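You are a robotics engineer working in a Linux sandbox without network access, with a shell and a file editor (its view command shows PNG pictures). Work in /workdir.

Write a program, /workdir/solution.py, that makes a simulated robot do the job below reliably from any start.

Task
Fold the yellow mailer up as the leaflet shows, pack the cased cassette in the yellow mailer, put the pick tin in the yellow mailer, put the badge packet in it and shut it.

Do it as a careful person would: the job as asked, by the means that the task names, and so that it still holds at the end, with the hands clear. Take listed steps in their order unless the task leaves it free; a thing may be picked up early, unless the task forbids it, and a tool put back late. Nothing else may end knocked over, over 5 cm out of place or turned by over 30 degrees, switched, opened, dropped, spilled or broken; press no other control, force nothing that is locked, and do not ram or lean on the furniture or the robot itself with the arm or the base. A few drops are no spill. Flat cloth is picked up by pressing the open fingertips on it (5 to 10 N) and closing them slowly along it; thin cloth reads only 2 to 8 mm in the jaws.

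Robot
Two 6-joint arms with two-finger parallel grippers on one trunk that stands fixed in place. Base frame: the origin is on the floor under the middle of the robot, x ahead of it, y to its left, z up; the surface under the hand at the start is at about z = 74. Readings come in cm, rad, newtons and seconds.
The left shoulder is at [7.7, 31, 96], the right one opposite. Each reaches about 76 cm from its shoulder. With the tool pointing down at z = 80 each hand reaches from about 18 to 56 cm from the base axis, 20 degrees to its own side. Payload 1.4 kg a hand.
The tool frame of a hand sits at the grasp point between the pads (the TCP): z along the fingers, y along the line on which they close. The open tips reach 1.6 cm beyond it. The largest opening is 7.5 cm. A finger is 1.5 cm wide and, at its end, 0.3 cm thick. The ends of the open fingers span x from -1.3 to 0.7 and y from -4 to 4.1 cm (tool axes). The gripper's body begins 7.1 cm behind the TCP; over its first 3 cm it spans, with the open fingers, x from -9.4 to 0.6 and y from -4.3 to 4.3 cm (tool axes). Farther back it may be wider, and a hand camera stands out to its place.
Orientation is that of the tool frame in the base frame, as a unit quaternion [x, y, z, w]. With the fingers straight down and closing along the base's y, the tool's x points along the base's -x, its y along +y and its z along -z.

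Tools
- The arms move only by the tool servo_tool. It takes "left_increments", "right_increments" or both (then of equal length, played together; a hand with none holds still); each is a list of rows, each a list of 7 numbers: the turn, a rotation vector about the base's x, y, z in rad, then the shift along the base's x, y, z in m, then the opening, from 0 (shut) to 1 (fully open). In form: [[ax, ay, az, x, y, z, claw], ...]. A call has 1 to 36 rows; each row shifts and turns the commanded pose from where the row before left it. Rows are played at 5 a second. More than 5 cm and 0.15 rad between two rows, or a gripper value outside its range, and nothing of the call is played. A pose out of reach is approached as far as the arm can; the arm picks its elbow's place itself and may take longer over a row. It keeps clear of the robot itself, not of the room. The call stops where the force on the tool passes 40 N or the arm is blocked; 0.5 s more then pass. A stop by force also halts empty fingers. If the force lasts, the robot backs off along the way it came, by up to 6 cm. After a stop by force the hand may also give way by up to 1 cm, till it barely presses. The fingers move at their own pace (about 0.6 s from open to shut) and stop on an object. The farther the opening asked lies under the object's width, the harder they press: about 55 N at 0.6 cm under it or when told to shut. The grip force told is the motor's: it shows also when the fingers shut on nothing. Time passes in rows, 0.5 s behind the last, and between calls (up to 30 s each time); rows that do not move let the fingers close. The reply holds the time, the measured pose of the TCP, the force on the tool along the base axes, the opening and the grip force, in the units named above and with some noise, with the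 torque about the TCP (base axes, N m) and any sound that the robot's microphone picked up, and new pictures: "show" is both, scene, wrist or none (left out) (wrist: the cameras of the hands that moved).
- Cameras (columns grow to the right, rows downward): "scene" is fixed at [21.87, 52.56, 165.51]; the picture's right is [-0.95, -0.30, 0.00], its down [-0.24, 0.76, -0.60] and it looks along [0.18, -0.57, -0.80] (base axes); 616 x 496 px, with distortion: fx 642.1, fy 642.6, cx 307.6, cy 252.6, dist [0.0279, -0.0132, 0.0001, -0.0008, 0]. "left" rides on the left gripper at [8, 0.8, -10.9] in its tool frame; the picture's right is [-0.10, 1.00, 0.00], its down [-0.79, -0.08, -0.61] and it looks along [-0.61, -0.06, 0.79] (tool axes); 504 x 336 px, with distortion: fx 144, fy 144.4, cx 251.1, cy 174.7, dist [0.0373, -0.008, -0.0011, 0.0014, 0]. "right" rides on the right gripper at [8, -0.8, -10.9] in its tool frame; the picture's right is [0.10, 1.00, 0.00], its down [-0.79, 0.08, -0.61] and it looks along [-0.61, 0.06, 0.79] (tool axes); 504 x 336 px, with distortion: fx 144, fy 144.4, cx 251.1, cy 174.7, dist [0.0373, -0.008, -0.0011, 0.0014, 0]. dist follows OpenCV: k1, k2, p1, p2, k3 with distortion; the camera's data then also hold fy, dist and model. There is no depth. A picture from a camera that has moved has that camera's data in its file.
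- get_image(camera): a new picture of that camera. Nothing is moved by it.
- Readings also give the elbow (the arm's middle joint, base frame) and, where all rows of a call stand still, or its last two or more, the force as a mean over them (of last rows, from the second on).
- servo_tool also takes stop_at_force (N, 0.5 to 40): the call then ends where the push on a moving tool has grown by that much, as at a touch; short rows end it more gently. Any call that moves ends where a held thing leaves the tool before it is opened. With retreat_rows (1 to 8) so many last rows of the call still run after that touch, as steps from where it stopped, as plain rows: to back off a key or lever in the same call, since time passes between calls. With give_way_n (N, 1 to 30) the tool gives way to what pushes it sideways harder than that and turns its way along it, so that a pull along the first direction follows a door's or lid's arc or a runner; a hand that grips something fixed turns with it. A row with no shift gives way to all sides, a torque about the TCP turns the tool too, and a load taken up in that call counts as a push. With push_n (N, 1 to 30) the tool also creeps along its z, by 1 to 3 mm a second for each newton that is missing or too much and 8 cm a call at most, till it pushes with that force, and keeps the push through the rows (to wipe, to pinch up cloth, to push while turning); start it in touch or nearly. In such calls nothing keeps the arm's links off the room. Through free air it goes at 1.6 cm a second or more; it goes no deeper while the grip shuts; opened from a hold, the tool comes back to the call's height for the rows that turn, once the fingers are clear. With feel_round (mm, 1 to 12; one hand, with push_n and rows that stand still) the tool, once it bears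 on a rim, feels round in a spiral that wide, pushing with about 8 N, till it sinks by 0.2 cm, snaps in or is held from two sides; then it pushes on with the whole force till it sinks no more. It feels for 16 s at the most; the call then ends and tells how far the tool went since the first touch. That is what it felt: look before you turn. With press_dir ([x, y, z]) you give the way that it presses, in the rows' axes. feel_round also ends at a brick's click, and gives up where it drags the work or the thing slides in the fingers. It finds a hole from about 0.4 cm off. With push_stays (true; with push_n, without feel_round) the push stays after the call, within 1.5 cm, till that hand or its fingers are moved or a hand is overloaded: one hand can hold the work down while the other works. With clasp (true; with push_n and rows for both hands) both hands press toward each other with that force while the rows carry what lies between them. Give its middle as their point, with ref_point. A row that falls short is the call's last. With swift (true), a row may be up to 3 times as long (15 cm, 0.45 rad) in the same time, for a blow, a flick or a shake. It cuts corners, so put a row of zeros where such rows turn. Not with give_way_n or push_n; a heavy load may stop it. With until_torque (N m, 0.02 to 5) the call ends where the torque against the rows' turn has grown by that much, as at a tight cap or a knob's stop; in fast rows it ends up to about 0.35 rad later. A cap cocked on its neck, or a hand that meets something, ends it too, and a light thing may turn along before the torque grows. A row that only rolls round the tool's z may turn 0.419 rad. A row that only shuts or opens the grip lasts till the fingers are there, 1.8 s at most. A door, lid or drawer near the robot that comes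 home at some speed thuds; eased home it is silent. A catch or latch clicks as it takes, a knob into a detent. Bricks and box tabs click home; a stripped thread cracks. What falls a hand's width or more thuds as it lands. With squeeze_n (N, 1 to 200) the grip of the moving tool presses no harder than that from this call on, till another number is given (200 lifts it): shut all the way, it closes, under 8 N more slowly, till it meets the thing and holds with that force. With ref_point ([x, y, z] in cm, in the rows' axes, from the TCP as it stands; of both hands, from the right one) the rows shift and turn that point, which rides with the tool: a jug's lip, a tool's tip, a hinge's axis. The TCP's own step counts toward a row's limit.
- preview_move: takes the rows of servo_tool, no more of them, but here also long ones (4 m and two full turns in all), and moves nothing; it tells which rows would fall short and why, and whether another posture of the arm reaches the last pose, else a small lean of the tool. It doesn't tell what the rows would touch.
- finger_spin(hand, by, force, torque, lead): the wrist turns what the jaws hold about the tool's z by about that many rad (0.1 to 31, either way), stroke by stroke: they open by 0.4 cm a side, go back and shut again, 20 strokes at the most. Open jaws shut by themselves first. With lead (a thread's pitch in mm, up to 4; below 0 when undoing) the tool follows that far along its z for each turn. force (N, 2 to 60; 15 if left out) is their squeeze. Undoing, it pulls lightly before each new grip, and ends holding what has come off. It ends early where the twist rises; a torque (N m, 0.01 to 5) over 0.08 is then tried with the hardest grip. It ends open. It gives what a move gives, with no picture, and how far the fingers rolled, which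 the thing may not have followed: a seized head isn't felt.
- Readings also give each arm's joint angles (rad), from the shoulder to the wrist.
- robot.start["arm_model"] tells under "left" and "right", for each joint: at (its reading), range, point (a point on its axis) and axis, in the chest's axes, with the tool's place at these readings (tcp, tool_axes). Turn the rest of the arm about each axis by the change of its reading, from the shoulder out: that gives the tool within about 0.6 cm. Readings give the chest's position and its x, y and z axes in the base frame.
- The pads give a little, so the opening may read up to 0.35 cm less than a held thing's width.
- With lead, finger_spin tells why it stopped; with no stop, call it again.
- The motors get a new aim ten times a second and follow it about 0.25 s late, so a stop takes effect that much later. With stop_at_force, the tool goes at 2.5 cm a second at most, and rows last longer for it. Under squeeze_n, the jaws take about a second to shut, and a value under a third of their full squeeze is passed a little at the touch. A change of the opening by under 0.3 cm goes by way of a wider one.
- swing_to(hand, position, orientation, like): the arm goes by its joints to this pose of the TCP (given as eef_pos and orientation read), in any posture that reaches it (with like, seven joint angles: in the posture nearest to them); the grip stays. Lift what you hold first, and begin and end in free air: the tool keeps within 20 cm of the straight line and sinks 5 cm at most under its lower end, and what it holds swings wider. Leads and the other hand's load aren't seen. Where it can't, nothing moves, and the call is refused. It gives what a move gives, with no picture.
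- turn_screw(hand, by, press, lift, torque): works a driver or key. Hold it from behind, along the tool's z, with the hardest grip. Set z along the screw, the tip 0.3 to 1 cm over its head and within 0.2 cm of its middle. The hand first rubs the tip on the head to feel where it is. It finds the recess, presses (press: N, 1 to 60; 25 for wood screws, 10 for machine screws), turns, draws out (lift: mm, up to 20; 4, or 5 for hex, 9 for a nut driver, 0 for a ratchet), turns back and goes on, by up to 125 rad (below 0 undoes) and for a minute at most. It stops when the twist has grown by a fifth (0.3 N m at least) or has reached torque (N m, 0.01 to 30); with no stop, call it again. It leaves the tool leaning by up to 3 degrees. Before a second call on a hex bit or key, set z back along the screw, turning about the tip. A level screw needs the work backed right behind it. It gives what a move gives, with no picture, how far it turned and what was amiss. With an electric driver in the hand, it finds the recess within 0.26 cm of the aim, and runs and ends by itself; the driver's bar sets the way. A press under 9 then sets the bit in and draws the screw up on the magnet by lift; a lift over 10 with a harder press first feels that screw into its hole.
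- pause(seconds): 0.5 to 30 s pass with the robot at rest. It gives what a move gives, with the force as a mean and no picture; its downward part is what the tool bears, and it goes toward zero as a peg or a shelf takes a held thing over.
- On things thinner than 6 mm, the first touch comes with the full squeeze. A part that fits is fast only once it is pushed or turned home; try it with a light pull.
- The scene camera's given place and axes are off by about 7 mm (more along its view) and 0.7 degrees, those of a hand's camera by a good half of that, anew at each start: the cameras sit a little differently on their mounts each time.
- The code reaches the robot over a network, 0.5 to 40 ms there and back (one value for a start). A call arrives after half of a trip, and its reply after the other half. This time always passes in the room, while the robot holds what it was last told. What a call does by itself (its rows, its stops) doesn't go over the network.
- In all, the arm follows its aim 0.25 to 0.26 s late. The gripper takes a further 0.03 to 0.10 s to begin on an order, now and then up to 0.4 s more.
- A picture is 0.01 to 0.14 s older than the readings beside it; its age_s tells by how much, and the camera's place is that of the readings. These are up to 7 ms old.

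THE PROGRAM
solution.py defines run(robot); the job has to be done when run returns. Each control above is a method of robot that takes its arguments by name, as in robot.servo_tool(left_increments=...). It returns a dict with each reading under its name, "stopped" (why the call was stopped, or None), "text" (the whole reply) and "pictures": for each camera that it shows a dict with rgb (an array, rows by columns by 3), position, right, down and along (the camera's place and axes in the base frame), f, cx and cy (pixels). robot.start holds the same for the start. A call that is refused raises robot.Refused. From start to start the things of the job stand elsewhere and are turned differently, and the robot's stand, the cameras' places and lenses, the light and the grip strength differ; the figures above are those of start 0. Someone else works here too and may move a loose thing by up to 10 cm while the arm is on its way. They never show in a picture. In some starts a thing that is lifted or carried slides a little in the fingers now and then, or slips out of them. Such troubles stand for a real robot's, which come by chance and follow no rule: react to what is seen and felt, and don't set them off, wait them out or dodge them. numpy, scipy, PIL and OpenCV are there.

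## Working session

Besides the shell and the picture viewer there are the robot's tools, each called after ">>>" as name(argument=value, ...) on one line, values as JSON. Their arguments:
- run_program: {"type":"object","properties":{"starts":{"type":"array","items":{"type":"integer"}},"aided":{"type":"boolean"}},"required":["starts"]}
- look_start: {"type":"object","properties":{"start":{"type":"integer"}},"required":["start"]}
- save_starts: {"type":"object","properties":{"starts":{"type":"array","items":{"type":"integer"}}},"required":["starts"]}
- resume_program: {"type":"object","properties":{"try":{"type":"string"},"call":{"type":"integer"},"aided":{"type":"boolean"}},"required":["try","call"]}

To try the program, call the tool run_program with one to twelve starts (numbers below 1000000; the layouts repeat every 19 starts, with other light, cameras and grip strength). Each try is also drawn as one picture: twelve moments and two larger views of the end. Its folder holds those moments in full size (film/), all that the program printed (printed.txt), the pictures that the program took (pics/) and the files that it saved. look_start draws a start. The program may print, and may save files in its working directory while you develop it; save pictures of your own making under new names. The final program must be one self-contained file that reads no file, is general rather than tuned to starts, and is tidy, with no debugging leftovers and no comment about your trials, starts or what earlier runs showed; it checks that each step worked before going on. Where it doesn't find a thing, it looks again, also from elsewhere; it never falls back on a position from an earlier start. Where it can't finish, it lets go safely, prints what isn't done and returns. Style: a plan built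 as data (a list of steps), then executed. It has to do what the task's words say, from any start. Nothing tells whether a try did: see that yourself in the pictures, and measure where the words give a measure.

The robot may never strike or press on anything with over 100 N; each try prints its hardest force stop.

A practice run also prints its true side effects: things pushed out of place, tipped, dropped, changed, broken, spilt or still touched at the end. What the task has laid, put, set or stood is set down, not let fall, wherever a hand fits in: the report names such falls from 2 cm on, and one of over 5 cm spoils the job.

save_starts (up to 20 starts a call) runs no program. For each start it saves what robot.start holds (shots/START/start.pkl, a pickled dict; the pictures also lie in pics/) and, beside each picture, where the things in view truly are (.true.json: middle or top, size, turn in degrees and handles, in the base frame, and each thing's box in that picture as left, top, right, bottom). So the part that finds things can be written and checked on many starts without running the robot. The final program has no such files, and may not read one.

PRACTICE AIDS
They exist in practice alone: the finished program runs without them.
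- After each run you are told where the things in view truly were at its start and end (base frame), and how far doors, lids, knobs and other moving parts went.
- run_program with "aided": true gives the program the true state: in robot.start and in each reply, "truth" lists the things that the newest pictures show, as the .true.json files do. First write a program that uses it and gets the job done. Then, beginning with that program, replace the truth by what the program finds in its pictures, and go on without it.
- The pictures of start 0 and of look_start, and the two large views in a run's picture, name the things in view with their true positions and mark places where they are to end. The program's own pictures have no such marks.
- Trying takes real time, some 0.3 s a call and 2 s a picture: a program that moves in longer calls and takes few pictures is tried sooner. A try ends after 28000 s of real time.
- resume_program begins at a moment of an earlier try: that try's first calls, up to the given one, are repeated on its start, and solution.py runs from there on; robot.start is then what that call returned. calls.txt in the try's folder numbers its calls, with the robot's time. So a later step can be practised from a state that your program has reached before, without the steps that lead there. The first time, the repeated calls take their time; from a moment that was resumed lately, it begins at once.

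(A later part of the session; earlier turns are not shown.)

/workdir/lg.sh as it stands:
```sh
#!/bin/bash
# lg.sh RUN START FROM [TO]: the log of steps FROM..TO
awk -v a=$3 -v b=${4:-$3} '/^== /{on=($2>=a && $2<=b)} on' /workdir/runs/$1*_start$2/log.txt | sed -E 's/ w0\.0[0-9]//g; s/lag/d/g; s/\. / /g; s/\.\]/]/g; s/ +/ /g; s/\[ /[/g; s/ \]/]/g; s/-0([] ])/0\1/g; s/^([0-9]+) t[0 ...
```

>>> run_program(starts=[42,44,47,49,50,52], aided=true)

```text
start 42: the program ran to its end; ended at 572 s after 432 calls; force stops 0; side effects: none; picture: runs/075_start42/film.png
truly, at the start (base frame, cm): yellow mailer middle [30.5, -8.9, 74.1], turned -103.0 degrees; cased cassette middle [52.4, -37.8, 77.4], turned 16.0 degrees; yellow mailer inside top [30.9, -9.0, 74.3], turned -103.0 degrees; pick tin middle [49.7, 8.4, 74.8], turned 4.0 degrees; badge packet middle [28.0, 20.5, 74.8], turned -3.0 degrees; yellow mailer right back ear middle [37.0, -22.4, 74.1], turned to 0.0 degrees (shut 90.0, open 0.0); yellow mailer right outer wall middle [27.5, -21.5, 74.1], turned to -0.0 degrees (shut 90.0, open 0.0); yellow mailer left front ear middle [24.0, 4.6, 74.1], turned to -0.0 degrees (shut 90.0, open 0.0); yellow mailer right wall top middle [26.6, -25.4, 74.1], turned to 0.0 degrees (shut 90.0, open 0.0); yellow mailer left outer wall middle [33.5, 3.8, 74.1], turned to -0.0 degrees (shut 90.0, open 0.0); yellow mailer left wall top middle [34.4, 7.7, 74.1], turned to 0.0 degrees (shut 90.0, open 0.0); yellow mailer right inner wall middle [25.7, -29.2, 74.1], turned to 0.0 degrees (shut 90.0, open 0.0); yellow mailer back wall middle [39.8, -11.1, 74.1], turned to -0.0 degrees (shut 90.0, open 0.0); yellow mailer left inner wall middle [35.3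, 11.5, 74.1], turned to 0.0 degrees (shut 90.0, open 0.0); yellow mailer right lid wing middle [46.4, -23.8, 74.1], turned to 0.0 degrees (shut 90.0, open 0.0); yellow mailer front wall middle [21.2, -6.7, 74.1], turned to -0.0 degrees (shut 90.0, open 0.0)
truly, at the end (base frame, cm): yellow mailer middle [40.6, -23.7, 79.9], turned -65.0 degrees; cased cassette middle [44.6, -21.0, 75.6], turned 115.0 degrees; yellow mailer inside top [40.8, -23.6, 79.6], turned -65.0 degrees; pick tin middle [41.5, -8.0, 75.4], turned 4.0 degrees; badge packet middle [52.9, 24.5, 74.8], turned -40.0 degrees; yellow mailer front wall middle [42.8, -22.7, 86.6], turned to 86.4 degrees (shut 90.0, open 0.0); yellow mailer left front ear middle [39.5, -14.3, 84.0], turned to 89.5 degrees (shut 90.0, open 0.0); yellow mailer left inner wall middle [40.4, -14.2, 80.7], turned to 100.0 degrees (shut 90.0, open 0.0); yellow mailer left outer wall middle [39.9, -13.7, 80.6], turned to 89.7 degrees (shut 90.0, open 0.0); yellow mailer left wall top middle [43.4, -12.4, 81.3], turned to 79.4 degrees (shut 90.0, open 0.0); yellow mailer right inner wall middle [47.7, -29.9, 80.7], turned to 97.5 degrees (shut 90.0, open 0.0); yellow mailer right outer wall middle [47.9, -30.6, 80.6], turned to 89.6 degrees (shut 90.0, open 0.0); yellow mailer right wall top middle [51.0, -28.8, 81.3], turned to 81.9 degrees (shut 90.0, open 0.0); yellow mailer back wall middle [45.0, -21.6, 74.6], turned to 85.5 degrees (shut 90.0, open 0.0); purple plug middle [28.4, 31.1, 74.6], turned 0.0 degrees; blue plug middle [25.4, 32.7, 74.6], turned 0.0 degrees
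truly, parts that move: yellow mailer right back ear turns from 90 (shut) to 0 (open) degrees: 0 at the start, 0 to 172 on the way, 89.7 at the end; yellow mailer right outer wall turns from 90 (shut) to 0 (open) degrees: -0 at the start, -0.1 to 90.4 on the way, 89.6 at the end; yellow mailer left front ear turns from 90 (shut) to 0 (open) degrees: -0 at the start, -24.4 to 164.4 on the way, 89.5 at the end; yellow mailer right wall top turns from 90 (shut) to 0 (open) degrees: 0 at the start, -0.3 to 87.7 on the way, 81.9 at the end; yellow mailer left outer wall turns from 90 (shut) to 0 (open) degrees: -0 at the start, -0.3 to 90.4 on the way, 89.7 at the end; yellow mailer left wall top turns from 90 (shut) to 0 (open) degrees: 0 at the start, -0.2 to 98.3 on the way, 79.4 at the end; yellow mailer right inner wall turns from 90 (shut) to 0 (open) degrees: 0 at the start, -0.1 to 120.3 on the way, 97.5 at the end; yellow mailer back wall turns from 90 (shut) to 0 (open) degrees: -0 at the start, -0 to 92.3 on the way, 85.5 at the end
Not yet done: square the blank up.
Trouble (pack the pick tin): the arms stopped in row 3 (left hand): the held thing left the tool; the commanded pose is now the measured one.
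Trouble while letting go: the mailer does not look as expected.
Not yet done: pack the pick tin.
Traceback (most recent call last):
  File "solution.py", line 1988, in run
    try: ok = carry_out(job, step)
              ~~~~~~~~~^^^^^^^^^^^
  File "solution.py", line 1841, in carry_out
    if seen and (step.check is None or step.check(job, *step.arguments)):
                                       ~~~~~~~~~~^^^^^^^^^^^^^^^^^^^^^^
  File "solution.py", line 1272, in is_packed
    item.packed = max(item.area_in_box(view, job.mailer.pose) for view in job.look()) > 6
                                                                          ~~~~~~~~^^
  File "solution.py", line 890, in look
    raise Trouble("the mailer does not look as expected")
<run_path>.Trouble: the mailer does not look as expected

start 44: the program ran to its end; ended at 633 s after 481 calls; force stops 0; side effects: none; picture: runs/075_start44/film.png
truly, at the start (base frame, cm): yellow mailer middle [32.6, -3.9, 74.1], turned -103.0 degrees; cased cassette middle [50.3, -36.3, 77.4], turned -44.0 degrees; yellow mailer inside top [33.0, -3.9, 74.3], turned -103.0 degrees; pick tin middle [27.3, 22.3, 74.8], turned -118.0 degrees; badge packet middle [37.1, 27.4, 74.8], turned -1.0 degrees; yellow mailer left inner wall middle [37.4, 16.5, 74.1], turned to 0.0 degrees (shut 90.0, open 0.0); yellow mailer left wall top middle [36.5, 12.7, 74.1], turned to 0.0 degrees (shut 90.0, open 0.0); yellow mailer right back ear middle [39.0, -17.4, 74.1], turned to 0.0 degrees (shut 90.0, open 0.0); yellow mailer right outer wall middle [29.5, -16.5, 74.1], turned to -0.0 degrees (shut 90.0, open 0.0); yellow mailer left outer wall middle [35.6, 8.8, 74.1], turned to -0.0 degrees (shut 90.0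, open 0.0); yellow mailer right wall top middle [28.6, -20.4, 74.1], turned to 0.0 degrees (shut 90.0, open 0.0); yellow mailer right inner wall middle [27.7, -24.2, 74.1], turned to 0.0 degrees (shut 90.0, open 0.0); yellow mailer left front ear middle [26.1, 9.7, 74.1], turned to -0.0 degrees (shut 90.0, open 0.0); yellow mailer right lid wing middle [48.4, -18.9, 74.1], turned to 0.0 degrees (shut 90.0, open 0.0); yellow mailer left back ear middle [44.4, 5.3, 74.1], turned to 0.0 degrees (shut 90.0, open 0.0); yellow mailer back wall middle [41.9, -6.1, 74.1], turned to -0.0 degrees (shut 90.0, open 0.0)
truly, at the end (base frame, cm): yellow mailer middle [41.3, -2.6, 74.1], turned -84.0 degrees; cased cassette middle [44.7, -2.2, 77.7], turned 99.0 degrees; yellow mailer inside top [41.7, -2.6, 74.3], turned -84.0 degrees; pick tin middle [40.3, -5.8, 75.1], turned -174.0 degrees; badge packet middle [39.4, 0.4, 75.1], turned 6.0 degrees; yellow mailer left lid wing middle [43.7, 7.5, 86.7], turned to 52.1 degrees (shut 90.0, open 0.0); yellow mailer left wall top middle [40.3, 6.3, 81.5], turned to 85.4 degrees (shut 90.0, open 0.0); yellow mailer right lid wing middle [45.6, -11.9, 86.6], turned to 57.5 degrees (shut 90.0, open 0.0); yellow mailer right wall top middle [42.2, -11.6, 81.4], turned to 90.9 degrees (shut 90.0, open 0.0); yellow mailer left front ear middle [36.9, 6.0, 77.8], turned to 89.5 degrees (shut 90.0, open 0.0); yellow mailer right front ear middle [38.8, -12.0, 77.8], turned to 89.5 degrees (shut 90.0, open 0.0); yellow mailer left outer wall middle [40.3, 6.7, 77.8], turned to 89.6 degrees (shut 90.0, open 0.0); yellow mailer left inner wall middle [40.4, 5.9, 77.9], turned to 94.0 degrees (shut 90.0, open 0.0); yellow mailer right outer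 wall middle [42.3, -12.0, 77.8], turned to 89.6 degrees (shut 90.0, open 0.0); yellow mailer right inner wall middle [42.2, -11.2, 77.8], turned to 88.6 degrees (shut 90.0, open 0.0); yellow mailer left back ear middle [43.9, 6.7, 77.9], turned to 89.5 degrees (shut 90.0, open 0.0)
truly, parts that move: yellow mailer left inner wall turns from 90 (shut) to 0 (open) degrees: 0 at the start, 0 to 119.7 on the way, 94 at the end; yellow mailer left wall top turns from 90 (shut) to 0 (open) degrees: 0 at the start, -0.2 to 99 on the way, 85.4 at the end; yellow mailer right back ear turns from 90 (shut) to 0 (open) degrees: 0 at the start, 0 to 172 on the way, 89.5 at the end; yellow mailer right outer wall turns from 90 (shut) to 0 (open) degrees: -0 at the start, -0.2 to 90.4 on the way, 89.6 at the end; yellow mailer left outer wall turns from 90 (shut) to 0 (open) degrees: -0 at the start, -0 to 90.4 on the way, 89.6 at the end; yellow mailer right wall top turns from 90 (shut) to 0 (open) degrees: 0 at the start, -0.1 to 99.1 on the way, 90.9 at the end; yellow mailer right inner wall turns from 90 (shut) to 0 (open) degrees: 0 at the start, -0.1 to 102.6 on the way, 88.6 at the end; yellow mailer left front ear turns from 90 (shut) to 0 (open) degrees: -0 at the start, -24.8 to 165 on the way, 89.5 at the end
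Not yet done: crease the back wall.
Not yet done: fold the lid's wings in.
Trouble (fold the lid's wings in): the right fingers read 0.0 cm.
Not yet done: fold the lid's wings in.
Trouble (fold the lid's wings in): the right fingers read 0.0 cm.
Not yet done: fold the lid's wings in.
Trouble (fold the lid's wings in): the right fingers read 0.0 cm.
Not yet done: fold the lid's wings in.
FAILED at 20 fold the lid's wings in t 633.1

start 47: the program ran to its end; ended at 574 s after 506 calls; force stops 0; side effects: pick tin was let fall 4 cm into its place; picture: runs/075_start47/film.png
truly, at the start (base frame, cm): yellow mailer middle [39.5, -17.7, 74.1], turned -100.0 degrees; cased cassette middle [36.0, -46.9, 77.4], turned 4.0 degrees; yellow mailer inside top [39.9, -17.8, 74.3], turned -100.0 degrees; pick tin middle [51.8, 9.9, 74.8], turned 173.0 degrees; badge packet middle [41.9, 17.4, 74.8], turned 154.0 degrees; yellow mailer right front ear middle [28.2, -27.6, 74.1], turned to -0.0 degrees (shut 90.0, open 0.0); yellow mailer front wall middle [30.1, -16.1, 74.1], turned to -0.0 degrees (shut 90.0, open 0.0); yellow mailer left front ear middle [32.1, -4.6, 74.1], turned to -0.0 degrees (shut 90.0, open 0.0); yellow mailer right outer wall middle [37.3, -30.5, 74.1], turned to -0.0 degrees (shut 90.0, open 0.0); yellow mailer right wall top middle [36.6, -34.4, 74.1], turned to 0.0 degrees (shut 90.0, open 0.0); yellow mailer left wall top middle [42.3, -0.9, 74.1], turned to 0.0 degrees (shut 90.0, open 0.0); yellow mailer left inner wall middle [43.0, 2.9, 74.1], turned to 0.0 degrees (shut 90.0, open 0.0); yellow mailer left outer wall middle [41.6, -4.9, 74.1], turned to -0.0 degrees (shut 90.0, open 0.0); yellow mailer right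 inner wall middle [36.0, -38.3, 74.1], turned to 0.0 degrees (shut 90.0, open 0.0); yellow mailer right back ear middle [46.8, -30.7, 74.1], turned to 0.0 degrees (shut 90.0, open 0.0); yellow mailer back wall middle [48.9, -19.3, 74.1], turned to -0.0 degrees (shut 90.0, open 0.0)
truly, at the end (base frame, cm): yellow mailer middle [38.3, -14.1, 74.1], turned -97.0 degrees; cased cassette middle [42.8, -13.3, 77.8], turned 83.0 degrees; yellow mailer inside top [38.6, -14.1, 74.3], turned -97.0 degrees; pick tin middle [37.0, -7.4, 76.6], turned 165.0 degrees; badge packet middle [33.0, 26.5, 74.8], turned -141.0 degrees; yellow mailer right wall top middle [37.1, -23.0, 81.5], turned to 86.6 degrees (shut 90.0, open 0.0); yellow mailer right lid wing middle [44.1, -25.8, 87.1], turned to 0.1 degrees (shut 90.0, open 0.0); yellow mailer right front ear middle [33.6, -22.5, 77.9], turned to 89.5 degrees (shut 90.0, open 0.0); yellow mailer right outer wall middle [37.0, -23.3, 77.8], turned to 89.6 degrees (shut 90.0, open 0.0); yellow mailer right inner wall middle [37.1, -22.6, 77.9], turned to 92.9 degrees (shut 90.0, open 0.0); yellow mailer lid middle [45.5, -15.0, 87.1], turned to -1.2 degrees (shut 90.0, open 0.0); yellow mailer right back ear middle [40.7, -23.5, 77.9], turned to 89.5 degrees (shut 90.0, open 0.0); yellow mailer tuck flap middle [46.6, -15.1, 96.1], turned to 0.0 degrees (shut 90.0, open 0.0); yellow mailer front wall middle [32.1, -13.3, 77.8], turned to 85.3 degrees (shut 90.0, open 0.0); yellow mailer back wall middle [44.5, -14.9, 77.8], turned to 84.2 degrees (shut 90.0, open 0.0); purple plug middle [38.4, 31.1, 74.6], turned 0.0 degrees
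truly, parts that move: yellow mailer right front ear turns from 90 (shut) to 0 (open) degrees: -0 at the start, -21.4 to 163.8 on the way, 89.5 at the end; yellow mailer front wall turns from 90 (shut) to 0 (open) degrees: -0 at the start, -0 to 144.4 on the way, 85.3 at the end; yellow mailer left front ear turns from 90 (shut) to 0 (open) degrees: -0 at the start, -21.4 to 164.1 on the way, 89.5 at the end; yellow mailer right outer wall turns from 90 (shut) to 0 (open) degrees: -0 at the start, -0.1 to 90.4 on the way, 89.6 at the end; yellow mailer right wall top turns from 90 (shut) to 0 (open) degrees: 0 at the start, -0.1 to 91.8 on the way, 86.6 at the end; yellow mailer left wall top turns from 90 (shut) to 0 (open) degrees: 0 at the start, -0.4 to 99.1 on the way, 90.1 at the end; yellow mailer left inner wall turns from 90 (shut) to 0 (open) degrees: 0 at the start, -0.1 to 119.9 on the way, 89.3 at the end; yellow mailer left outer wall turns from 90 (shut) to 0 (open) degrees: -0 at the start, -0.1 to 90.4 on the way, 89.6 at the end
Not yet done: pack the pick tin.
Trouble (pack the pick tin): the pick tin is not to be seen.
Not yet done: pack the pick tin.
Trouble (pack the pick tin): the pick tin is not to be seen.
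Not yet done: pack the pick tin.
Trouble (pack the pick tin): the pick tin is not to be seen.
Not yet done: pack the pick tin.
Trouble (pack the pick tin): the pick tin is not to be seen.
Not yet done: pack the pick tin.
Trouble (pack the pick tin): the pick tin is not to be seen.
Not yet done: pack the pick tin.
FAILED at 17 pack the pick tin t 573.8

start 49: the program ran to its end; ended at 693 s after 541 calls; force stops 0; side effects: none; picture: runs/075_start49/film.png
truly, at the start (base frame, cm): yellow mailer middle [36.1, -6.6, 74.1], turned -104.0 degrees; cased cassette middle [48.9, -35.2, 77.4], turned -15.0 degrees; yellow mailer inside top [36.5, -6.6, 74.3], turned -104.0 degrees; pick tin middle [42.4, 25.5, 74.8], turned -108.0 degrees; badge packet middle [32.8, 20.9, 74.8], turned 57.0 degrees; yellow mailer right front ear middle [24.2, -15.7, 74.1], turned to -0.0 degrees (shut 90.0, open 0.0); yellow mailer right outer wall middle [33.0, -19.2, 74.1], turned to -0.0 degrees (shut 90.0, open 0.0); yellow mailer right wall top middle [32.1, -23.1, 74.1], turned to 0.0 degrees (shut 90.0, open 0.0); yellow mailer left front ear middle [29.7, 7.0, 74.1], turned to -0.0 degrees (shut 90.0, open 0.0); yellow mailer right inner wall middle [31.2, -26.9, 74.1], turned to 0.0 degrees (shut 90.0, open 0.0); yellow mailer front wall middle [26.8, -4.3, 74.1], turned to -0.0 degrees (shut 90.0, open 0.0); yellow mailer right back ear middle [42.5, -20.1, 74.1], turned to 0.0 degrees (shut 90.0, open 0.0); yellow mailer left outer wall middle [39.1, 6.1, 74.1], turned to -0.0 degrees (shut 90.0, open 0.0); yellow mailer left wall top middle [40.1, 10.0, 74.1], turned to 0.0 degrees (shut 90.0, open 0.0); yellow mailer left inner wall middle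 [41.0, 13.8, 74.1], turned to 0.0 degrees (shut 90.0, open 0.0); yellow mailer back wall middle [45.4, -8.8, 74.1], turned to -0.0 degrees (shut 90.0, open 0.0)
truly, at the end (base frame, cm): yellow mailer middle [41.6, -0.5, 74.1], turned -90.0 degrees; cased cassette middle [45.8, -0.7, 77.7], turned 93.0 degrees; yellow mailer inside top [42.0, -0.5, 74.3], turned -90.0 degrees; pick tin middle [41.2, -3.7, 75.1], turned -179.0 degrees; badge packet middle [41.0, 3.3, 75.1], turned 1.0 degrees; yellow mailer left lid wing middle [45.1, 9.3, 86.7], turned to 55.2 degrees (shut 90.0, open 0.0); yellow mailer left wall top middle [41.6, 8.6, 81.5], turned to 86.7 degrees (shut 90.0, open 0.0); yellow mailer right lid wing middle [44.9, -10.3, 86.7], turned to 54.9 degrees (shut 90.0, open 0.0); yellow mailer left front ear middle [38.2, 8.6, 77.8], turned to 89.5 degrees (shut 90.0, open 0.0); yellow mailer right wall top middle [41.5, -9.5, 81.5], turned to 87.7 degrees (shut 90.0, open 0.0); yellow mailer left outer wall middle [41.6, 8.9, 77.8], turned to 89.6 degrees (shut 90.0, open 0.0); yellow mailer left inner wall middle [41.6, 8.2, 77.9], turned to 92.7 degrees (shut 90.0, open 0.0); yellow mailer right front ear middle [38.0, -9.4, 77.8], turned to 89.5 degrees (shut 90.0, open 0.0); yellow mailer left back ear middle [45.3, 8.5, 77.9], turned to 89.5 degrees (shut 90.0, open 0.0); yellow mailer right outer wall middle [41.5, -9.8, 77.8], turned to 89.6 degrees (shut 90.0, open 0.0); yellow mailer tuck flap middle [43.7, -0.5, 94.8], turned to 39.8 degrees (shut 90.0, open 0.0)
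truly, parts that move: yellow mailer right front ear turns from 90 (shut) to 0 (open) degrees: -0 at the start, -26.2 to 165 on the way, 89.5 at the end; yellow mailer right outer wall turns from 90 (shut) to 0 (open) degrees: -0 at the start, -0.1 to 90.4 on the way, 89.6 at the end; yellow mailer right wall top turns from 90 (shut) to 0 (open) degrees: 0 at the start, -0.4 to 91 on the way, 87.7 at the end; yellow mailer left front ear turns from 90 (shut) to 0 (open) degrees: -0 at the start, -26.2 to 164.3 on the way, 89.5 at the end; yellow mailer right inner wall turns from 90 (shut) to 0 (open) degrees: 0 at the start, -0.1 to 116.5 on the way, 91.8 at the end; yellow mailer front wall turns from 90 (shut) to 0 (open) degrees: -0 at the start, -0 to 146.1 on the way, 86.4 at the end; yellow mailer right back ear turns from 90 (shut) to 0 (open) degrees: 0 at the start, 0 to 172 on the way, 89.5 at the end; yellow mailer left outer wall turns from 90 (shut) to 0 (open) degrees: -0 at the start, -0.1 to 90.4 on the way, 89.6 at the end
Not yet done: crease the back wall.
Not yet done: raise the back wall halfway.
Trouble (pack the cased cassette): the cased cassette is not to be seen.
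Not yet done: pack the cased cassette.
Not yet done: fold the lid's wings in.
Trouble (fold the lid's wings in): the right fingers read 0.0 cm.
Not yet done: fold the lid's wings in.
Trouble (fold the lid's wings in): the right fingers read 0.0 cm.
Not yet done: fold the lid's wings in.
Trouble (fold the lid's wings in): the right fingers read 0.0 cm.
Not yet done: fold the lid's wings in.
FAILED at 20 fold the lid's wings in t 692.9

start 50: the program ran to its end; ended at 662 s after 591 calls; force stops 0; side effects: order tin was dropped, not set down; pick tin was let fall 5 cm into its place; picture: runs/075_start50/film.png
truly, at the start (base frame, cm): yellow mailer middle [34.1, -0.6, 74.1], turned -107.0 degrees; cased cassette middle [41.4, -32.4, 77.4], turned -41.0 degrees; yellow mailer inside top [34.5, -0.8, 74.3], turned -107.0 degrees; pick tin middle [59.6, 20.8, 74.8], turned 5.0 degrees; badge packet middle [48.0, 32.3, 74.8], turned 97.0 degrees; yellow mailer right outer wall middle [30.2, -13.1, 74.1], turned to -0.0 degrees (shut 90.0, open 0.0); yellow mailer left wall top middle [39.1, 15.6, 74.1], turned to 0.0 degrees (shut 90.0, open 0.0); yellow mailer right wall top middle [29.1, -16.9, 74.1], turned to 0.0 degrees (shut 90.0, open 0.0); yellow mailer left outer wall middle [38.0, 11.8, 74.1], turned to -0.0 degrees (shut 90.0, open 0.0); yellow mailer left inner wall middle [40.3, 19.3, 74.1], turned to 0.0 degrees (shut 90.0, open 0.0); yellow mailer right inner wall middle [27.9, -20.6, 74.1], turned to 0.0 degrees (shut 90.0, open 0.0); yellow mailer left front ear middle [28.6, 13.3, 74.1], turned to -0.0 degrees (shut 90.0, open 0.0); yellow mailer right back ear middle [39.6, -14.6, 74.1], turned to 0.0 degrees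 (shut 90.0, open 0.0); yellow mailer right front ear middle [21.7, -9.0, 74.1], turned to -0.0 degrees (shut 90.0, open 0.0); yellow mailer left back ear middle [46.5, 7.7, 74.1], turned to 0.0 degrees (shut 90.0, open 0.0); yellow mailer back wall middle [43.2, -3.5, 74.1], turned to -0.0 degrees (shut 90.0, open 0.0)
truly, at the end (base frame, cm): yellow mailer middle [30.5, -19.8, 74.1], turned -59.0 degrees; cased cassette middle [34.0, -16.9, 77.7], turned 119.0 degrees; yellow mailer inside top [30.9, -19.6, 74.3], turned -59.0 degrees; pick tin middle [39.0, -7.9, 74.8], turned 3.0 degrees; badge packet middle [48.0, 32.3, 74.8], turned 97.0 degrees; yellow mailer right lid wing middle [42.3, -25.4, 87.1], turned to 0.3 degrees (shut 90.0, open 0.0); yellow mailer tuck flap middle [37.3, -15.7, 96.1], turned to -0.2 degrees (shut 90.0, open 0.0); yellow mailer lid middle [36.6, -16.1, 87.1], turned to 1.2 degrees (shut 90.0, open 0.0); yellow mailer right wall top middle [35.2, -27.5, 81.5], turned to 87.7 degrees (shut 90.0, open 0.0); yellow mailer right inner wall middle [35.0, -27.2, 77.9], turned to 91.7 degrees (shut 90.0, open 0.0); yellow mailer right outer wall middle [35.4, -27.8, 77.8], turned to 89.6 degrees (shut 90.0, open 0.0); yellow mailer right front ear middle [32.2, -29.3, 77.8], turned to 89.5 degrees (shut 90.0, open 0.0); yellow mailer back wall middle [35.9, -16.5, 77.8], turned to 83.9 degrees (shut 90.0, open 0.0); yellow mailer front wall middle [25.2, -23.0, 77.8], turned to 85.8 degrees (shut 90.0, open 0.0); yellow mailer left wall top middle [25.8, -12.1, 81.5], turned to 86.2 degrees (shut 90.0, open 0.0); yellow mailer left lid wing middle [30.9, -6.8, 87.1], turned to 1.1 degrees (shut 90.0, open 0.0)
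truly, parts that move: yellow mailer right outer wall turns from 90 (shut) to 0 (open) degrees: -0 at the start, -0.2 to 90.4 on the way, 89.6 at the end; yellow mailer left wall top turns from 90 (shut) to 0 (open) degrees: 0 at the start, -0.2 to 99.3 on the way, 86.2 at the end; yellow mailer right wall top turns from 90 (shut) to 0 (open) degrees: 0 at the start, 0 to 90.3 on the way, 87.7 at the end; yellow mailer left outer wall turns from 90 (shut) to 0 (open) degrees: -0 at the start, -0.3 to 90.4 on the way, 89.6 at the end; yellow mailer left inner wall turns from 90 (shut) to 0 (open) degrees: 0 at the start, 0 to 118.1 on the way, 93.2 at the end; yellow mailer right inner wall turns from 90 (shut) to 0 (open) degrees: 0 at the start, -0.1 to 119.5 on the way, 91.7 at the end; yellow mailer left front ear turns from 90 (shut) to 0 (open) degrees: -0 at the start, -25.6 to 163.2 on the way, 89.5 at the end; yellow mailer right back ear turns from 90 (shut) to 0 (open) degrees: 0 at the start, 0 to 172 on the way, 89.5 at the end
Not yet done: raise the back wall halfway.
Trouble (pack the pick tin): the arms fell short with the left hand.
Not yet done: pack the pick tin.
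Trouble (pack the pick tin): the pick tin keeps moving.
Not yet done: pack the pick tin.
Trouble (pack the pick tin): the pick tin keeps moving.
Not yet done: pack the pick tin.
Trouble (pack the pick tin): the pick tin keeps moving.
Not yet done: pack the pick tin.
Trouble (pack the pick tin): the pick tin keeps moving.
Not yet done: pack the pick tin.
Trouble (pack the pick tin): the pick tin keeps moving.
Not yet done: pack the pick tin.
FAILED at 17 pack the pick tin t 661.0

start 52: the program ran to its end; ended at 252 s after 241 calls; force stops 0; side effects: none; picture: runs/075_start52/film.png
truly, at the start (base frame, cm): yellow mailer middle [44.2, -7.7, 74.1], turned -109.0 degrees; cased cassette middle [47.1, -42.4, 77.4], turned -21.0 degrees; yellow mailer inside top [44.6, -7.8, 74.3], turned -109.0 degrees; pick tin middle [69.8, 14.3, 74.8], turned 36.0 degrees; badge packet middle [51.2, 26.2, 74.8], turned 70.0 degrees; yellow mailer right front ear middle [31.5, -15.7, 74.1], turned to -0.0 degrees (shut 90.0, open 0.0); red plug middle [34.4, 42.1, 74.6], turned 0.0 degrees; yellow mailer front wall middle [35.2, -4.6, 74.1], turned to -0.0 degrees (shut 90.0, open 0.0); yellow plug middle [37.4, 41.8, 74.6], turned 0.0 degrees; yellow mailer right outer wall middle [40.0, -20.0, 74.1], turned to -0.0 degrees (shut 90.0, open 0.0); yellow mailer right wall top middle [38.7, -23.8, 74.1], turned to 0.0 degrees (shut 90.0, open 0.0); blue plug middle [40.4, 37.7, 74.6], turned 0.0 degrees; yellow mailer right inner wall middle [37.4, -27.5, 74.1], turned to 0.0 degrees (shut 90.0, open 0.0); purple plug middle [43.4, 36.1, 74.6], turned 0.0 degrees; yellow mailer right back ear middle [49.3, -21.8, 74.1], turned to 0.0 degrees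 (shut 90.0, open 0.0); yellow mailer left front ear middle [39.1, 6.4, 74.1], turned to -0.0 degrees (shut 90.0, open 0.0)
truly, at the end (base frame, cm): yellow mailer middle [44.2, -7.7, 74.1], turned -109.0 degrees; cased cassette middle [47.1, -42.4, 77.4], turned -21.0 degrees; yellow mailer inside top [44.6, -7.8, 74.3], turned -109.0 degrees; pick tin middle [69.8, 14.3, 74.8], turned 36.0 degrees; badge packet middle [51.2, 26.2, 74.8], turned 70.0 degrees; yellow mailer right wall top middle [38.7, -23.8, 74.1], turned to 0.0 degrees (shut 90.0, open 0.0); yellow mailer right front ear middle [31.5, -15.7, 74.1], turned to -0.0 degrees (shut 90.0, open 0.0); yellow mailer right outer wall middle [40.0, -20.0, 74.1], turned to -0.0 degrees (shut 90.0, open 0.0); yellow mailer right inner wall middle [37.4, -27.5, 74.1], turned to 0.0 degrees (shut 90.0, open 0.0); yellow mailer right back ear middle [49.3, -21.8, 74.1], turned to 0.0 degrees (shut 90.0, open 0.0); yellow mailer left front ear middle [39.1, 6.4, 74.1], turned to -0.0 degrees (shut 90.0, open 0.0); yellow mailer front wall middle [35.2, -4.6, 74.1], turned to -0.0 degrees (shut 90.0, open 0.0); blue plug middle [40.4, 37.7, 74.6], turned 0.0 degrees; purple plug middle [43.4, 36.1, 74.6], turned 0.0 degrees; yellow mailer left inner wall middle [51.0, 12.1, 74.1], turned to 0.0 degrees (shut 90.0, open 0.0); yellow mailer left wall top middle [49.7, 8.4, 74.1], turned to 0.0 degrees (shut 90.0, open 0.0)
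truly, parts that move: yellow mailer right front ear turns from 90 (shut) to 0 (open) degrees: -0 at the start, -0 to -0 on the way, -0 at the end; yellow mailer front wall turns from 90 (shut) to 0 (open) degrees: -0 at the start, -0 to -0 on the way, -0 at the end; yellow mailer right outer wall turns from 90 (shut) to 0 (open) degrees: -0 at the start, -0 to -0 on the way, -0 at the end; yellow mailer right wall top turns from 90 (shut) to 0 (open) degrees: 0 at the start, 0 to 0 on the way, 0 at the end; yellow mailer right inner wall turns from 90 (shut) to 0 (open) degrees: 0 at the start, 0 to 0 on the way, 0 at the end; yellow mailer right back ear turns from 90 (shut) to 0 (open) degrees: 0 at the start, 0 to 0 on the way, 0 at the end; yellow mailer left front ear turns from 90 (shut) to 0 (open) degrees: -0 at the start, -0 to -0 on the way, -0 at the end; yellow mailer left outer wall turns from 90 (shut) to 0 (open) degrees: -0 at the start, -0 to -0 on the way, -0 at the end
Trouble (make room for folding): the badge packet keeps moving.
Not yet done: make room for folding.
Trouble (make room for folding): the badge packet keeps moving.
Not yet done: make room for folding.
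Trouble (make room for folding): the badge packet keeps moving.
Not yet done: make room for folding.
Trouble (make room for folding): the badge packet keeps moving.
Not yet done: make room for folding.
Trouble (make room for folding): the badge packet keeps moving.
Not yet done: make room for folding.
Trouble (make room for folding): the badge packet keeps moving.
Not yet done: make room for folding.
FAILED at 1 make room for folding t 251.7
```

```bash
cd /workdir; for s in 42 47 50 44; do echo "--- $s"; ./lg.sh 075 $s 17 | head -16 | cut -c1-260; done
```

```text
--- 42
== 17 pack the pick tin call 398 t 529
 SEARCH pick tin pics..145 0.84 [54.6 15.1 74.8 -78.1] size[7.1 4.7 1.6] err[-1.2 -0.6 0 0.9]
401 1253>1173 L[-18.8 14.5 8.6] d[0.1 -0.3 -0.7] F[0 -4 1] w7.47 M[40.9 -2.7 75.1 -92 10] cassette[45 -2.8 78.1 90 100]
 FIT pick tin pics..146 0.88 [55 14.8 74.8 -80.2] size[7.1 4.7 1.6] err[-0.8 -0.9 0 -1.2]
403 1253>1182 L[-18.5 15 7.9] d[0.1 -0.4 -0.9] F[-1 -11 1] w7.47
404 1253>1183 L[-18.6 14.8 1.5] d[0.2 -0.3 -0.6] F[1 3 0] w7.47 M[43.5 -3.9 79.5 -91 66] cassette[49 -3.6 76.1 89 163]
405 1253>1184 L[-18.6 14.7 1.3] d[0.1 -0.2 -0.4] F[0 -2 1] w4.63 g24
406 1253>1185 L[-18.6 14.6 4.7] d[0.1 0 0.2] F[2 10 -1] w1.11 tin[55.5 16.3 74.8 -79 0] STOP stopped in row 3 (left hand): the held thing left the tool; the co
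# Trouble (pack the pick tin): the arms stopped in row 3 (left hand): the held thing left the tool; the commanded pose is now the measured one.
407 1820>1809 R[20.9 -5.2 17.3] d[0 0 0] F[-1 1 0] w4.96
408 1820>1809 L[-18.7 14.4 4.7] d[0.1 0 0] F[1 2 0] w3.01
409 1820>1811 L[-20 14 8] d[0.1 0.2 0.5] F[0 0 -1] w3.01
410 1812>976 R[21 -5.3 17.3] d[0 0.1 0] F[-1 0 0] w4.03 L[-21 -6.4 17.3] d[0.1 0 0.1] F[0 2 1] w4.02
411 257>1918 R[21 -5.3 17.3] d[0 0.1 0] F[-1 0 -1] w4.03
412 257>1918 L[-21 -6.5 17.4] d[0.1 0.1 0.1] F[-3 -3 -2] w4.02
 LOOK37 pics..149 FAILED 0.07/796 0.7s M[39.9 -3.3 73.7 -91.7] err[-3.6 0.6 -0.7] rwt=90(82) riw=90(98) lwt=90(79) liw=90(100)
--- 47
== 17 pack the pick tin call 345 t 461
 SEARCH pick tin pics..130 0.74 [58 21.5 74.8 116.4] size[7.1 4.7 1.6] err[0.1 0.8 0 -3.6]
348 1253>1173 L[-25 17.3 7.6] d[-0.1 0 0] F[-1 -4 -1] w7.46
 FIT pick tin pics..131 0.88 [57.7 21.1 74.8 120.7] size[7.1 4.7 1.6] err[-0.2 0.4 0 0.7]
350 1253>1182 L[-24.8 16.5 5.7] d[0.1 0.4 0.9] F[0 7 -1] w7.46
351 1253>1183 L[-24.7 17 0.8] d[0 -0.1 -0.3] F[-1 3 2] w7.46
352 1253>1184 L[-24.8 17.2 0.8] d[0.1 -0.3 -0.2] F[0 3 1] w4.69 g22
353 1253>1185 L[-24.9 16.7 3.6] d[0.1 0.2 0.9] F[-1 -9 -1] w4.69 g21 tin[57.7 20.8 77.6 120 1]
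354 1264 L[-10.8 -2 11.3] d[0 -0.1 0.5] F[2 5 0] w4.69 g21 M[37 -11.5 74.1 -82 0] cassette[39.9 -9.9 77.7 98 90] tin[38.6 7.1 85.6 178 1]
355 1266>1193 L[3.2 -1.3 10.6] d[0 0.3 0.3] F[-9 -8 -2] w4.69 g21 M[37.8 -14.4 74.1 -95 0] cassette[41 -13.4 77.7 86 90] tin[38.8 -6.9 84.9 178 1]
356 1266>1195 L[3.9 -0.5 7.3] d[-0.6 -0.6 -6.5] F[-3 -2 20] w4.71 g23 M[38.2 -14.7 74.1 -95 0] tin[39.5 -7.7 82.3 177 4]
357 1266>1197 L[2.8 -1.4 0.9] d[0.4 0.3 -0.1] F[0 0 0] w5.68 M[38.3 -14.1 74.1 -97 0] cassette[42.8 -13.3 77.8 83 111] tin[37 -7.4 76.6 165 87]
358 1266>1198 L[2.9 -1.3 10] d[0.3 0.2 0.8] F[-1 0 -2] w5.68
359 1267>976 L[-21.2 -6.8 16.7] d[0 0.2 0.3] F[3 4 1] w4.02
 LOOK34 pics..134 ok 0.78/838 0.6s M[38.3 -13.6 73.9 -97] err[0 0.5 0] 
# Not yet done: pack the pick tin.
--- 50
== 17 pack the pick tin call 359 t 483
 SEARCH pick tin pics..136 0.79 [59.3 21.5 74.8 -176.3] size[7.1 4.7 1.6] err[-0.3 0.7 0 -1.3]
362 1253>1173 L[-24.1 19.8 8] d[-0.1 -0.1 -0.2] F[1 -3 0] w7.46
 FIT pick tin pics..137 0.89 [59.3 21.3 74.8 -174.8] size[7.1 4.7 1.6] err[-0.3 0.5 0 0.2]
364 1253>1182 L[-24.1 19.8 7] d[0 -0.1 -0.2] F[-2 -11 0] w7.46
365 1253>1183 L[-24.1 19.8 1.3] d[0.1 -0.1 -0.5] F[0 1 0] w7.46
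366 1253>1184 L[-24.1 19.8 1.1] d[0 -0.1 -0.3] F[1 3 1] w4.65 g22
367 1253>1185 L[-24.1 19.4 4.2] d[0.1 0.2 0.5] F[0 -1 -1] w4.65 g22 tin[59.3 21.1 77.8 5 1]
368 1264 L[-10.7 -1.8 11.6] d[-0.1 -0.2 0.3] F[2 3 -1] w4.65 g21 | lid=4 M[34.3 -8.9 74.1 -57 0] cassette[37.5 -6.7 77.7 121 90] tin[38.3 7.6 85.3 0 1]
369 1266>1193 L[3 -1.1 10.8] d[0.2 0.1 0.1] F[-8 -6 -1] w4.65 g22 M[31.5 -17 74.1 -52 0] cassette[34.5 -14.1 77.7 125 90] tin[39 -6.1 84.4 0 1]
370 1266>1195 L[4.3 -1.1 6] d[-0.9 -0.1 -5.2] F[-1 1 20] w4.65 g21 M[31.6 -17.5 74.2 -52 0] tin[39.2 -7.3 79.9 -1 3]
371 1266>1197 L[4.1 -1.1 6.5] d[-0.8 0 -5.7] F[1 2 3] w5.64 M[31 -17.8 74.1 -55 0] cassette[34.3 -15 77.7 123 90] tin[39 -7.9 74.8 3 0] !left hand out of reach, row 1 (row 1: the arm can't take that pose from this posture; shor
# Trouble (pack the pick tin): the arms fell short with the left hand.
372 1820>1809 R[22 -5.8 17.5] d[-0.4 0.1 0] F[-1 -1 -1] w4.92
373 1820>1809 L[4.1 -1.1 6.5] d[0 0 0] F[-2 -1 1] w6.65
374 1820>1811 L[4.4 -1.5 6.6] d[-0.4 -0.8 3.7] F[2 4 6] w6.65 M[30.6 -17.8 74.5 -57 2]
--- 44
== 17 pack the pick tin call 365 t 487
 SEARCH pick tin pics..137 0.75 [46.1 27.1 74.8 0.7] size[7.1 4.7 1.6] err[0.5 -0.4 0 -0.3]
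368 1253>1173 L[-30.5 4.9 7.9] d[0 0.2 0] F[0 -1 0] w7.52
 FIT pick tin pics..138 0.88 [46.1 27.2 74.8 1.4] size[7.1 4.7 1.6] err[0.5 -0.3 0 0.4]
370 1253>1182 L[-30.5 5.2 7.1] d[-0.1 -0.1 -0.3] F[0 0 3] w7.52
371 1253>1183 L[-30.6 5.2 1.1] d[0 -0.1 -0.2] F[0 1 1] w7.52
372 1253>1184 L[-30.5 5.3 1] d[0 -0.1 -0.2] F[-1 -1 1] w4.62 g24
373 1253>1185 L[-30.7 4.9 4.5] d[0.1 0.2 0.3] F[0 0 -2] w4.62 g24 tin[45.3 27.7 78.2 -179 1]
374 1264 L[-10.7 -2.2 12] d[-0.1 0.1 -0.1] F[-2 -2 1] w4.62 g24 tin[37.9 8.1 85.9 178 1]
375 1266>1193 L[2.9 -1.5 10.8] d[0.3 0.4 0] F[-7 -6 -2] w4.62 g24 tin[38.1 -5.6 84.7 178 1]
376 1266>1195 L[3.1 -1.2 1.3] d[0.1 0.2 -0.5] F[-1 0 1] w4.62 g24 tin[38.3 -5.7 75.1 178 0]
377 1266>1197 L[3.1 -1.2 1.2] d[0.1 0.2 -0.4] F[-1 -1 0] w5.63
378 1266>1198 L[2.9 -1.2 10.3] d[0.3 0.2 0.5] F[-1 0 -3] w5.63
379 1267>976 L[-21 -6.6 17.3] d[0 -0.2 0] F[4 5 1] w4.07
 LOOK36 pics..141 ok 0.84/898 0.3s M[40 -3.2 73.7 -91.8] err[0.4 -0.3 0.2] 
```

```bash
cd /workdir && ./lg.sh 075 52 0 1 | head -50 | cut -c1-220; sed -n '1,/^class Room/p' dev/e_items.py
```

```text
== 0 find the mailer and the things to pack call 0 t 0
4 989 R[13.1 -1.6 15.1] d[0.2 0.2 -0.1] F[0 1 1] w7.49 L[-9.1 -9.8 15] d[-0.1 0.1 0] F[-1 -2 0] w7.51 M[44.2 -7.7 74.1 -109 0] cassette[47.1 -42.4 77.4 -21 90] tin[69.8 14.3 74.8 36 0] packet[51.2 26.2 74.8 70 0]
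8 989 R[16.5 3.9 14] d[0.1 0 0] F[0 -1 0] w7.49 L[-15.3 -7.8 14] d[-0.1 0.2 0] F[1 -1 0] w7.51
12 989 R[18.1 -6.3 14.9] d[0 0.1 0.1] F[0 2 0] w7.49 L[-9.8 -16.2 14.9] d[-0.1 -0.1 0.1] F[0 1 0] w7.51
16 989 R[10.8 5.1 16.1] d[0.1 0 -0.1] F[0 0 0] w7.49 L[-11.5 -3.1 16.2] d[-0.1 0 -0.2] F[0 -1 1] w7.51
20 989 R[29.3 4.3 22] d[0 0 0] F[0 -1 -1] w7.49 L[-25.3 -15.5 21.6] d[0.1 0 0.4] F[0 0 0] w7.51
 LOOK0 pics..18 ok 0.89/2714 1.9s M[44.3 -7.6 74 -109.3] err[0.1 0.1 -0.3] 
 SEARCH cased cassette pics..18 0.86 [47.1 -42.2 77.5 -21.5] size[10.9 1.7 6.9] err[0 0.2 0 -0.5]
 SEARCH pick tin pics..18 0.70 [69.8 14.3 74.8 34.8] size[7.1 4.7 1.6] err[0 0 0 -1.2]
 SEARCH badge packet pics..18 0.61 [51.3 26.2 74.8 70.2] size[7 5 1.6] err[0.1 0 0 0.2]
 SEARCH badge packet pics..20 0.64 [51.2 26.2 74.8 71.3] size[7 5 1.6] err[0 0 0 1.3]
== 1 make room for folding call 25 t 18
26 1233>1173 L[-34 -4.9 7.7] d[-0.2 0.1 0] F[0 -6 1] w7.51
 FIT badge packet pics..21 0.33 [51.3 26.3 74.8 69.9] size[7 5 1.6] err[0.1 0.1 0 -0.1]
 SEARCH badge packet pics..23 0.48 [51.3 26.3 74.8 -107.4] size[7 5 1.6] err[0.1 0.1 0 2.6]
30 1177>1008 L[-27.1 -18.6 21.7] d[0.1 0 0.1] F[0 1 0] w7.51
 SEARCH badge packet pics..25 0.71 [51.2 26.1 74.8 70] size[7 5 1.6] err[0 -0.1 0 0]
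33 1233>1173 L[-33.9 -4.9 7.8] d[-0.2 0.1 0] F[1 -2 0] w7.51
 FIT badge packet pics..26 0.32 [51.3 26.4 74.8 70.7] size[7 5 1.6] err[0.1 0.2 0 0.7]
 SEARCH badge packet pics..28 0.48 [51.2 26.3 74.8 70.7] size[7 5 1.6] err[0 0.1 0 0.7]
37 1177>1008 L[-27.1 -18.7 21.6] d[0.1 0 0.3] F[0 -1 -3] w7.51
 SEARCH badge packet pics..30 0.68 [51.3 26.2 74.8 72.2] size[7 5 1.6] err[0.1 0 0 2.2]
40 1233>1173 L[-34 -4.9 7.7] d[-0.2 0.1 0] F[0 -1 0] w7.51
 FIT badge packet pics..31 0.31 [51.3 26.4 74.8 68.6] size[7 5 1.6] err[0.1 0.2 0 -1.4]
 SEARCH badge packet pics..33 0.51 [51.3 26.3 74.8 71.5] size[7 5 1.6] err[0.1 0.1 0 1.5]
44 1177>1008 L[-27.1 -18.5 21.8] d[0.1 -0.1 0.1] F[1 1 0] w7.51
 SEARCH badge packet pics..35 0.70 [51.3 26.2 74.8 72.2] size[7 5 1.6] err[0.1 0 0 2.2]
47 1233>1173 L[-34 -4.9 7.8] d[-0.2 0.1 -0.1] F[0 -6 -1] w7.51
 FIT badge packet pics..36 0.31 [51.3 26.5 74.8 69.3] size[7 5 1.6] err[0.1 0.3 0 -0.7]
 SEARCH badge packet pics..38 0.46 [51.4 26.1 74.8 70] size[7 5 1.6] err[0.2 -0.1 0 0]
51 1177>1008 L[-27.1 -18.6 21.8] d[0.1 -0.1 0.1] F[1 0 -1] w7.51
 SEARCH badge packet pics..40 0.69 [51.1 26.2 74.8 68.6] size[7 5 1.6] err[-0.1 0 0 -1.4]
# Trouble (make room for folding): the badge packet keeps moving.
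54 1820>1809 R[28 2.7 22] d[0 0 0] F[0 1 0] w7.49
55 1820>1809 L[-27.1 -18.5 21.8] d[0 0 0] F[0 0 -1] w7.51
56 1812>976 R[15.9 -5.8 16.9] d[0.2 0.2 0] F[-1 2 2] w3.97 L[-23.5 -19.4 17] d[0 0 -0.2] F[0 0 1] w3.97
57 257>1918 R[16 -5.7 16.8] d[0.1 0.2 0] F[0 0 0] w3.97
58 257>1918 L[-23.5 -19.4 17] d[0 0 -0.2] F[0 0 0] w3.97
 LOOK1 pics..43 ok 0.91/485 0.3s M[44.3 -7.7 74 -109.4] err[0.1 0 -0.4] 
# Not yet done: make room for folding.
62 1233>1173 L[-34.2 -5 7.9] d[0 0 -0.1] F[1 -2 0] w7.49
 FIT badge packet pics..44 0.39 [51.2 26.4 74.8 68.6] size[7 5 1.6] err[0 0.2 0 -1.4]
 SEARCH badge packet pics..46 0.48 [51.3 26.2 74.8 71.5] size[7 5 1.6] err[0.1 0 0 1.5]
66 1177>1008 L[-27.2 -18.7 21.6] d[0.1 0 0.2] F[0 1 -1] w7.49
 SEARCH badge packet pics..48 0.69 [51.2 26.2 74.8 70.7] size[7 5 1.6] err[0 0 0 0.7]
69 1233>1173 L[-34.2 -4.9 7.8] d[-0.1 0.1 -0.1] F[0 -3 0] w7.49
 FIT badge packet pics..49 0.31 [51.3 26.4 74.8 70.7] size[7 5 1.6] err[0.1 0.2 0 0.7]
 SEARCH badge packet pics..51 0.47 [51.2 26.2 74.8 72.9] size[7 5 1.6] err[0 0 0 2.9]
73 1177>1008 L[-27.1 -18.8 21.8] d[0.1 0 0] F[0 3 2] w7.49
 SEARCH badge packet pics..53 0.72 [51.2 26.1 74.8 70] size[7 5 1.6] err[0 -0.1 0 0]


# ---------------------------------------------------------------- finding the things to pack

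class Item:
    """A box-shaped thing of one colour. Its frame is at its middle, with x along it and y across the grip."""

    SLIDING, IN_HAND = [0, 1, 5], [0, 2, 4]

    def __init__(self, name, side, sizes, hue, coloured):
        self.name, self.side, self.sizes, self.hue, self.coloured = name, side, sizes, hue, coloured
        self.size, self.pose, self.packed = np.array(sizes[0]), None, False

    def footprint(self, pose, along, across):
        """Points that cover the item at a pose, with these margins."""
        half = self.size[:2] / 2 + (along, across)
        return carry(pose, [(*(half * shares), 0) for shares in product(np.linspace(-1, 1, 7), repeat=2)])

    def covers(self, points, margin):
        return (abs(carry(invert(self.pose), points)[..., :2]) < self.size[:2] / 2 + margin).all(-1)

    def mask(self, view):
        hue, saturation, value = np.moveaxis(view.hsv, 2, 0)
        centre, width, vivid = self.hue
        mask = ((abs(wrap(hue - centre)) < width) & (saturation > vivid) & (value > 0.16)).astype(np.uint8)
        for contour in cv2.findContours(mask, cv2.RETR_EXTERNAL, cv2.CHAIN_APPROX_SIMPLE)[0]:
            cv2.drawContours(mask, [contour], 0, 1, cv2.FILLED)
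        return cv2.morphologyEx(mask, cv2.MORPH_CLOSE, np.ones((3, 3), np.uint8)) > 0

    def area_in_box(self, view, box):
        """How many square cm of the item's colour a picture shows through the opening of the box at this pose."""
        rows, columns = np.nonzero(self.mask(view))
        if not len(rows):
            return 0.0
        eye, rays = carry(invert(box), view.eye), view.rays(np.c_[columns, rows])
        local = rays @ box[:3, :3]
        distance = (7.4 - eye[2]) / np.minimum(local[:, 2], -1e-3)
        inside = (abs(eye + distance[:, None] * local)[:, :2] < (8.4, 5.8)).all(1)
        return np.sum((((distance + 5) / view.lens[0, 0]) ** 2 * (rays @ view.pose[:3, 2]) ** 3)[inside])

    def evidence(self, view, mask, centre):
        """Rays through the unhidden pixels round a place, and which of these pixels have the item's colour."""
        distance = np.linalg.norm(centre - view.eye)
        corners = view.pixels(centre + 0.62 * self.size[0] * np.array(list(product((-1, 1), repeat=3))))
        corners = corners[corners[:, 0] > -5e3]
        if len(corners) < 4:
            return np.zeros((0, 3)), np.zeros(0, bool)
        low, high = (np.clip(edge, 0, mask.shape[::-1]).astype(int) for edge in (corners.min(0), corners.max(0)))
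        stride = 1 + int(np.sqrt(np.prod(high - low) / 4000))
        rows, columns = np.mgrid[low[1]:high[1]:stride, low[0]:high[0]:stride].reshape(2, -1)
        shown = (view.layers[rows, columns, 2] > distance + 3) | mask[rows, columns]
        rows, columns = rows[shown], columns[shown]
        rays = view.rays(np.c_[columns, rows]) if len(rows) else np.zeros((0, 3))
        near = np.linalg.norm(np.cross(rays, centre - view.eye), axis=1) < 0.5 * self.size[0] + 3.5
        return rays[near], mask[rows, columns][near]

    def overlap(self, pose, samples):
        """Intersection over union of the item's silhouettes and its colour."""
        high = self.size / 2
        low = np.r_[-high[:2], high[2] - min(self.coloured, self.size[2])]
        shared, total = 0, 0
        for eye, rays, coloured in samples:
            origin, local = carry(invert(pose), eye), rays @ pose[:3, :3] + 1e-9
            a, b = (low - origin) / local, (high - origin) / local
            enter = np.minimum(a, b)
            hit = enter.max(1) < np.maximum(a, b).min(1)
            counted = ~(hit & (enter.argmax(1) == 2) & (self.size[2] > self.size[1]))
            shared += np.sum(hit & coloured & counted)
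            total += np.sum((hit | coloured) & counted)
        return shared / (total + 40)

    def fit(self, views, pose, freedoms, turns=(0,)):
        """Shifts and turns a pose till the silhouettes match; returns the match and the pose."""
        samples = [(view.eye, *self.evidence(view, self.mask(view), pose[:3, 3])) for view in views]
        moves = np.r_[np.eye(6)[freedoms], -np.eye(6)[freedoms]] * [1, 1, 1, 0.2, 0.2, 0.2]
        results = []
        for angle in turns:
            best = pose @ frame(rotation=turn(Z, angle))
            match, step = self.overlap(best, samples), 1.0
            while step > 0.06:
                trials = [best @ nudge(step * move) for move in moves]
                matches = [self.overlap(trial, samples) for trial in trials]
                if max(matches) > match:
                    match, best = max(matches), trials[np.argmax(matches)]
                else:
                    step /= 2
            results.append((match, best))
        return max(results, key=lambda result: result[0])

    def search(self, views):
        """Looks all over the table for the item, resting any way it can; keeps the pose if the match is good."""
        best = (0.0, None, self.size)
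        for size in self.sizes:
            self.size, places = np.array(size), []
            for view in views:
                _, _, stats, centres = cv2.connectedComponentsWithStats(self.mask(view).astype(np.uint8))
                for area, ray in zip(stats[1:, 4], view.rays(centres)[1:]):
                    distance = (TABLE + size[2] / 2 - view.eye[2]) / min(ray[2], -1e-3)
                    place = view.eye + distance * ray
                    extent = area * (distance / view.lens[0, 0]) ** 2 * (ray @ view.pose[:3, 2]) ** 3
                    if area > 25 and 3 < extent < 130 and 12 < place[0] < 85 and abs(place[1]) < 60:
                        places.append((extent, place))
            tried = []
            for _, place in sorted(places, key=lambda entry: -entry[0]):
                if len(tried) < 4 and all(np.linalg.norm(place - other) > 3 for other in tried):
                    tried.append(place)
                    found = (*self.fit(views, frame(place), self.SLIDING, (0, 60, 120)), self.size)
                    best = max(best, found, key=lambda entry: entry[0])
        match, self.pose, self.size = best
        return match


def things_to_pack():
    return [Item("cased cassette", "right", [(10.9, 1.7, 6.9), (10.9, 6.9, 1.7)], (200, 22, 0.19), 7),
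            Item("pick tin", "left", [(7.1, 4.7, 1.6)], (-3, 12, 0.27), 0.6),
            Item("badge packet", "left", [(7.0, 5.0, 1.6)], (138, 42, 0.13), 7)]


# ---------------------------------------------------------------- free room on the table

class Room:
```

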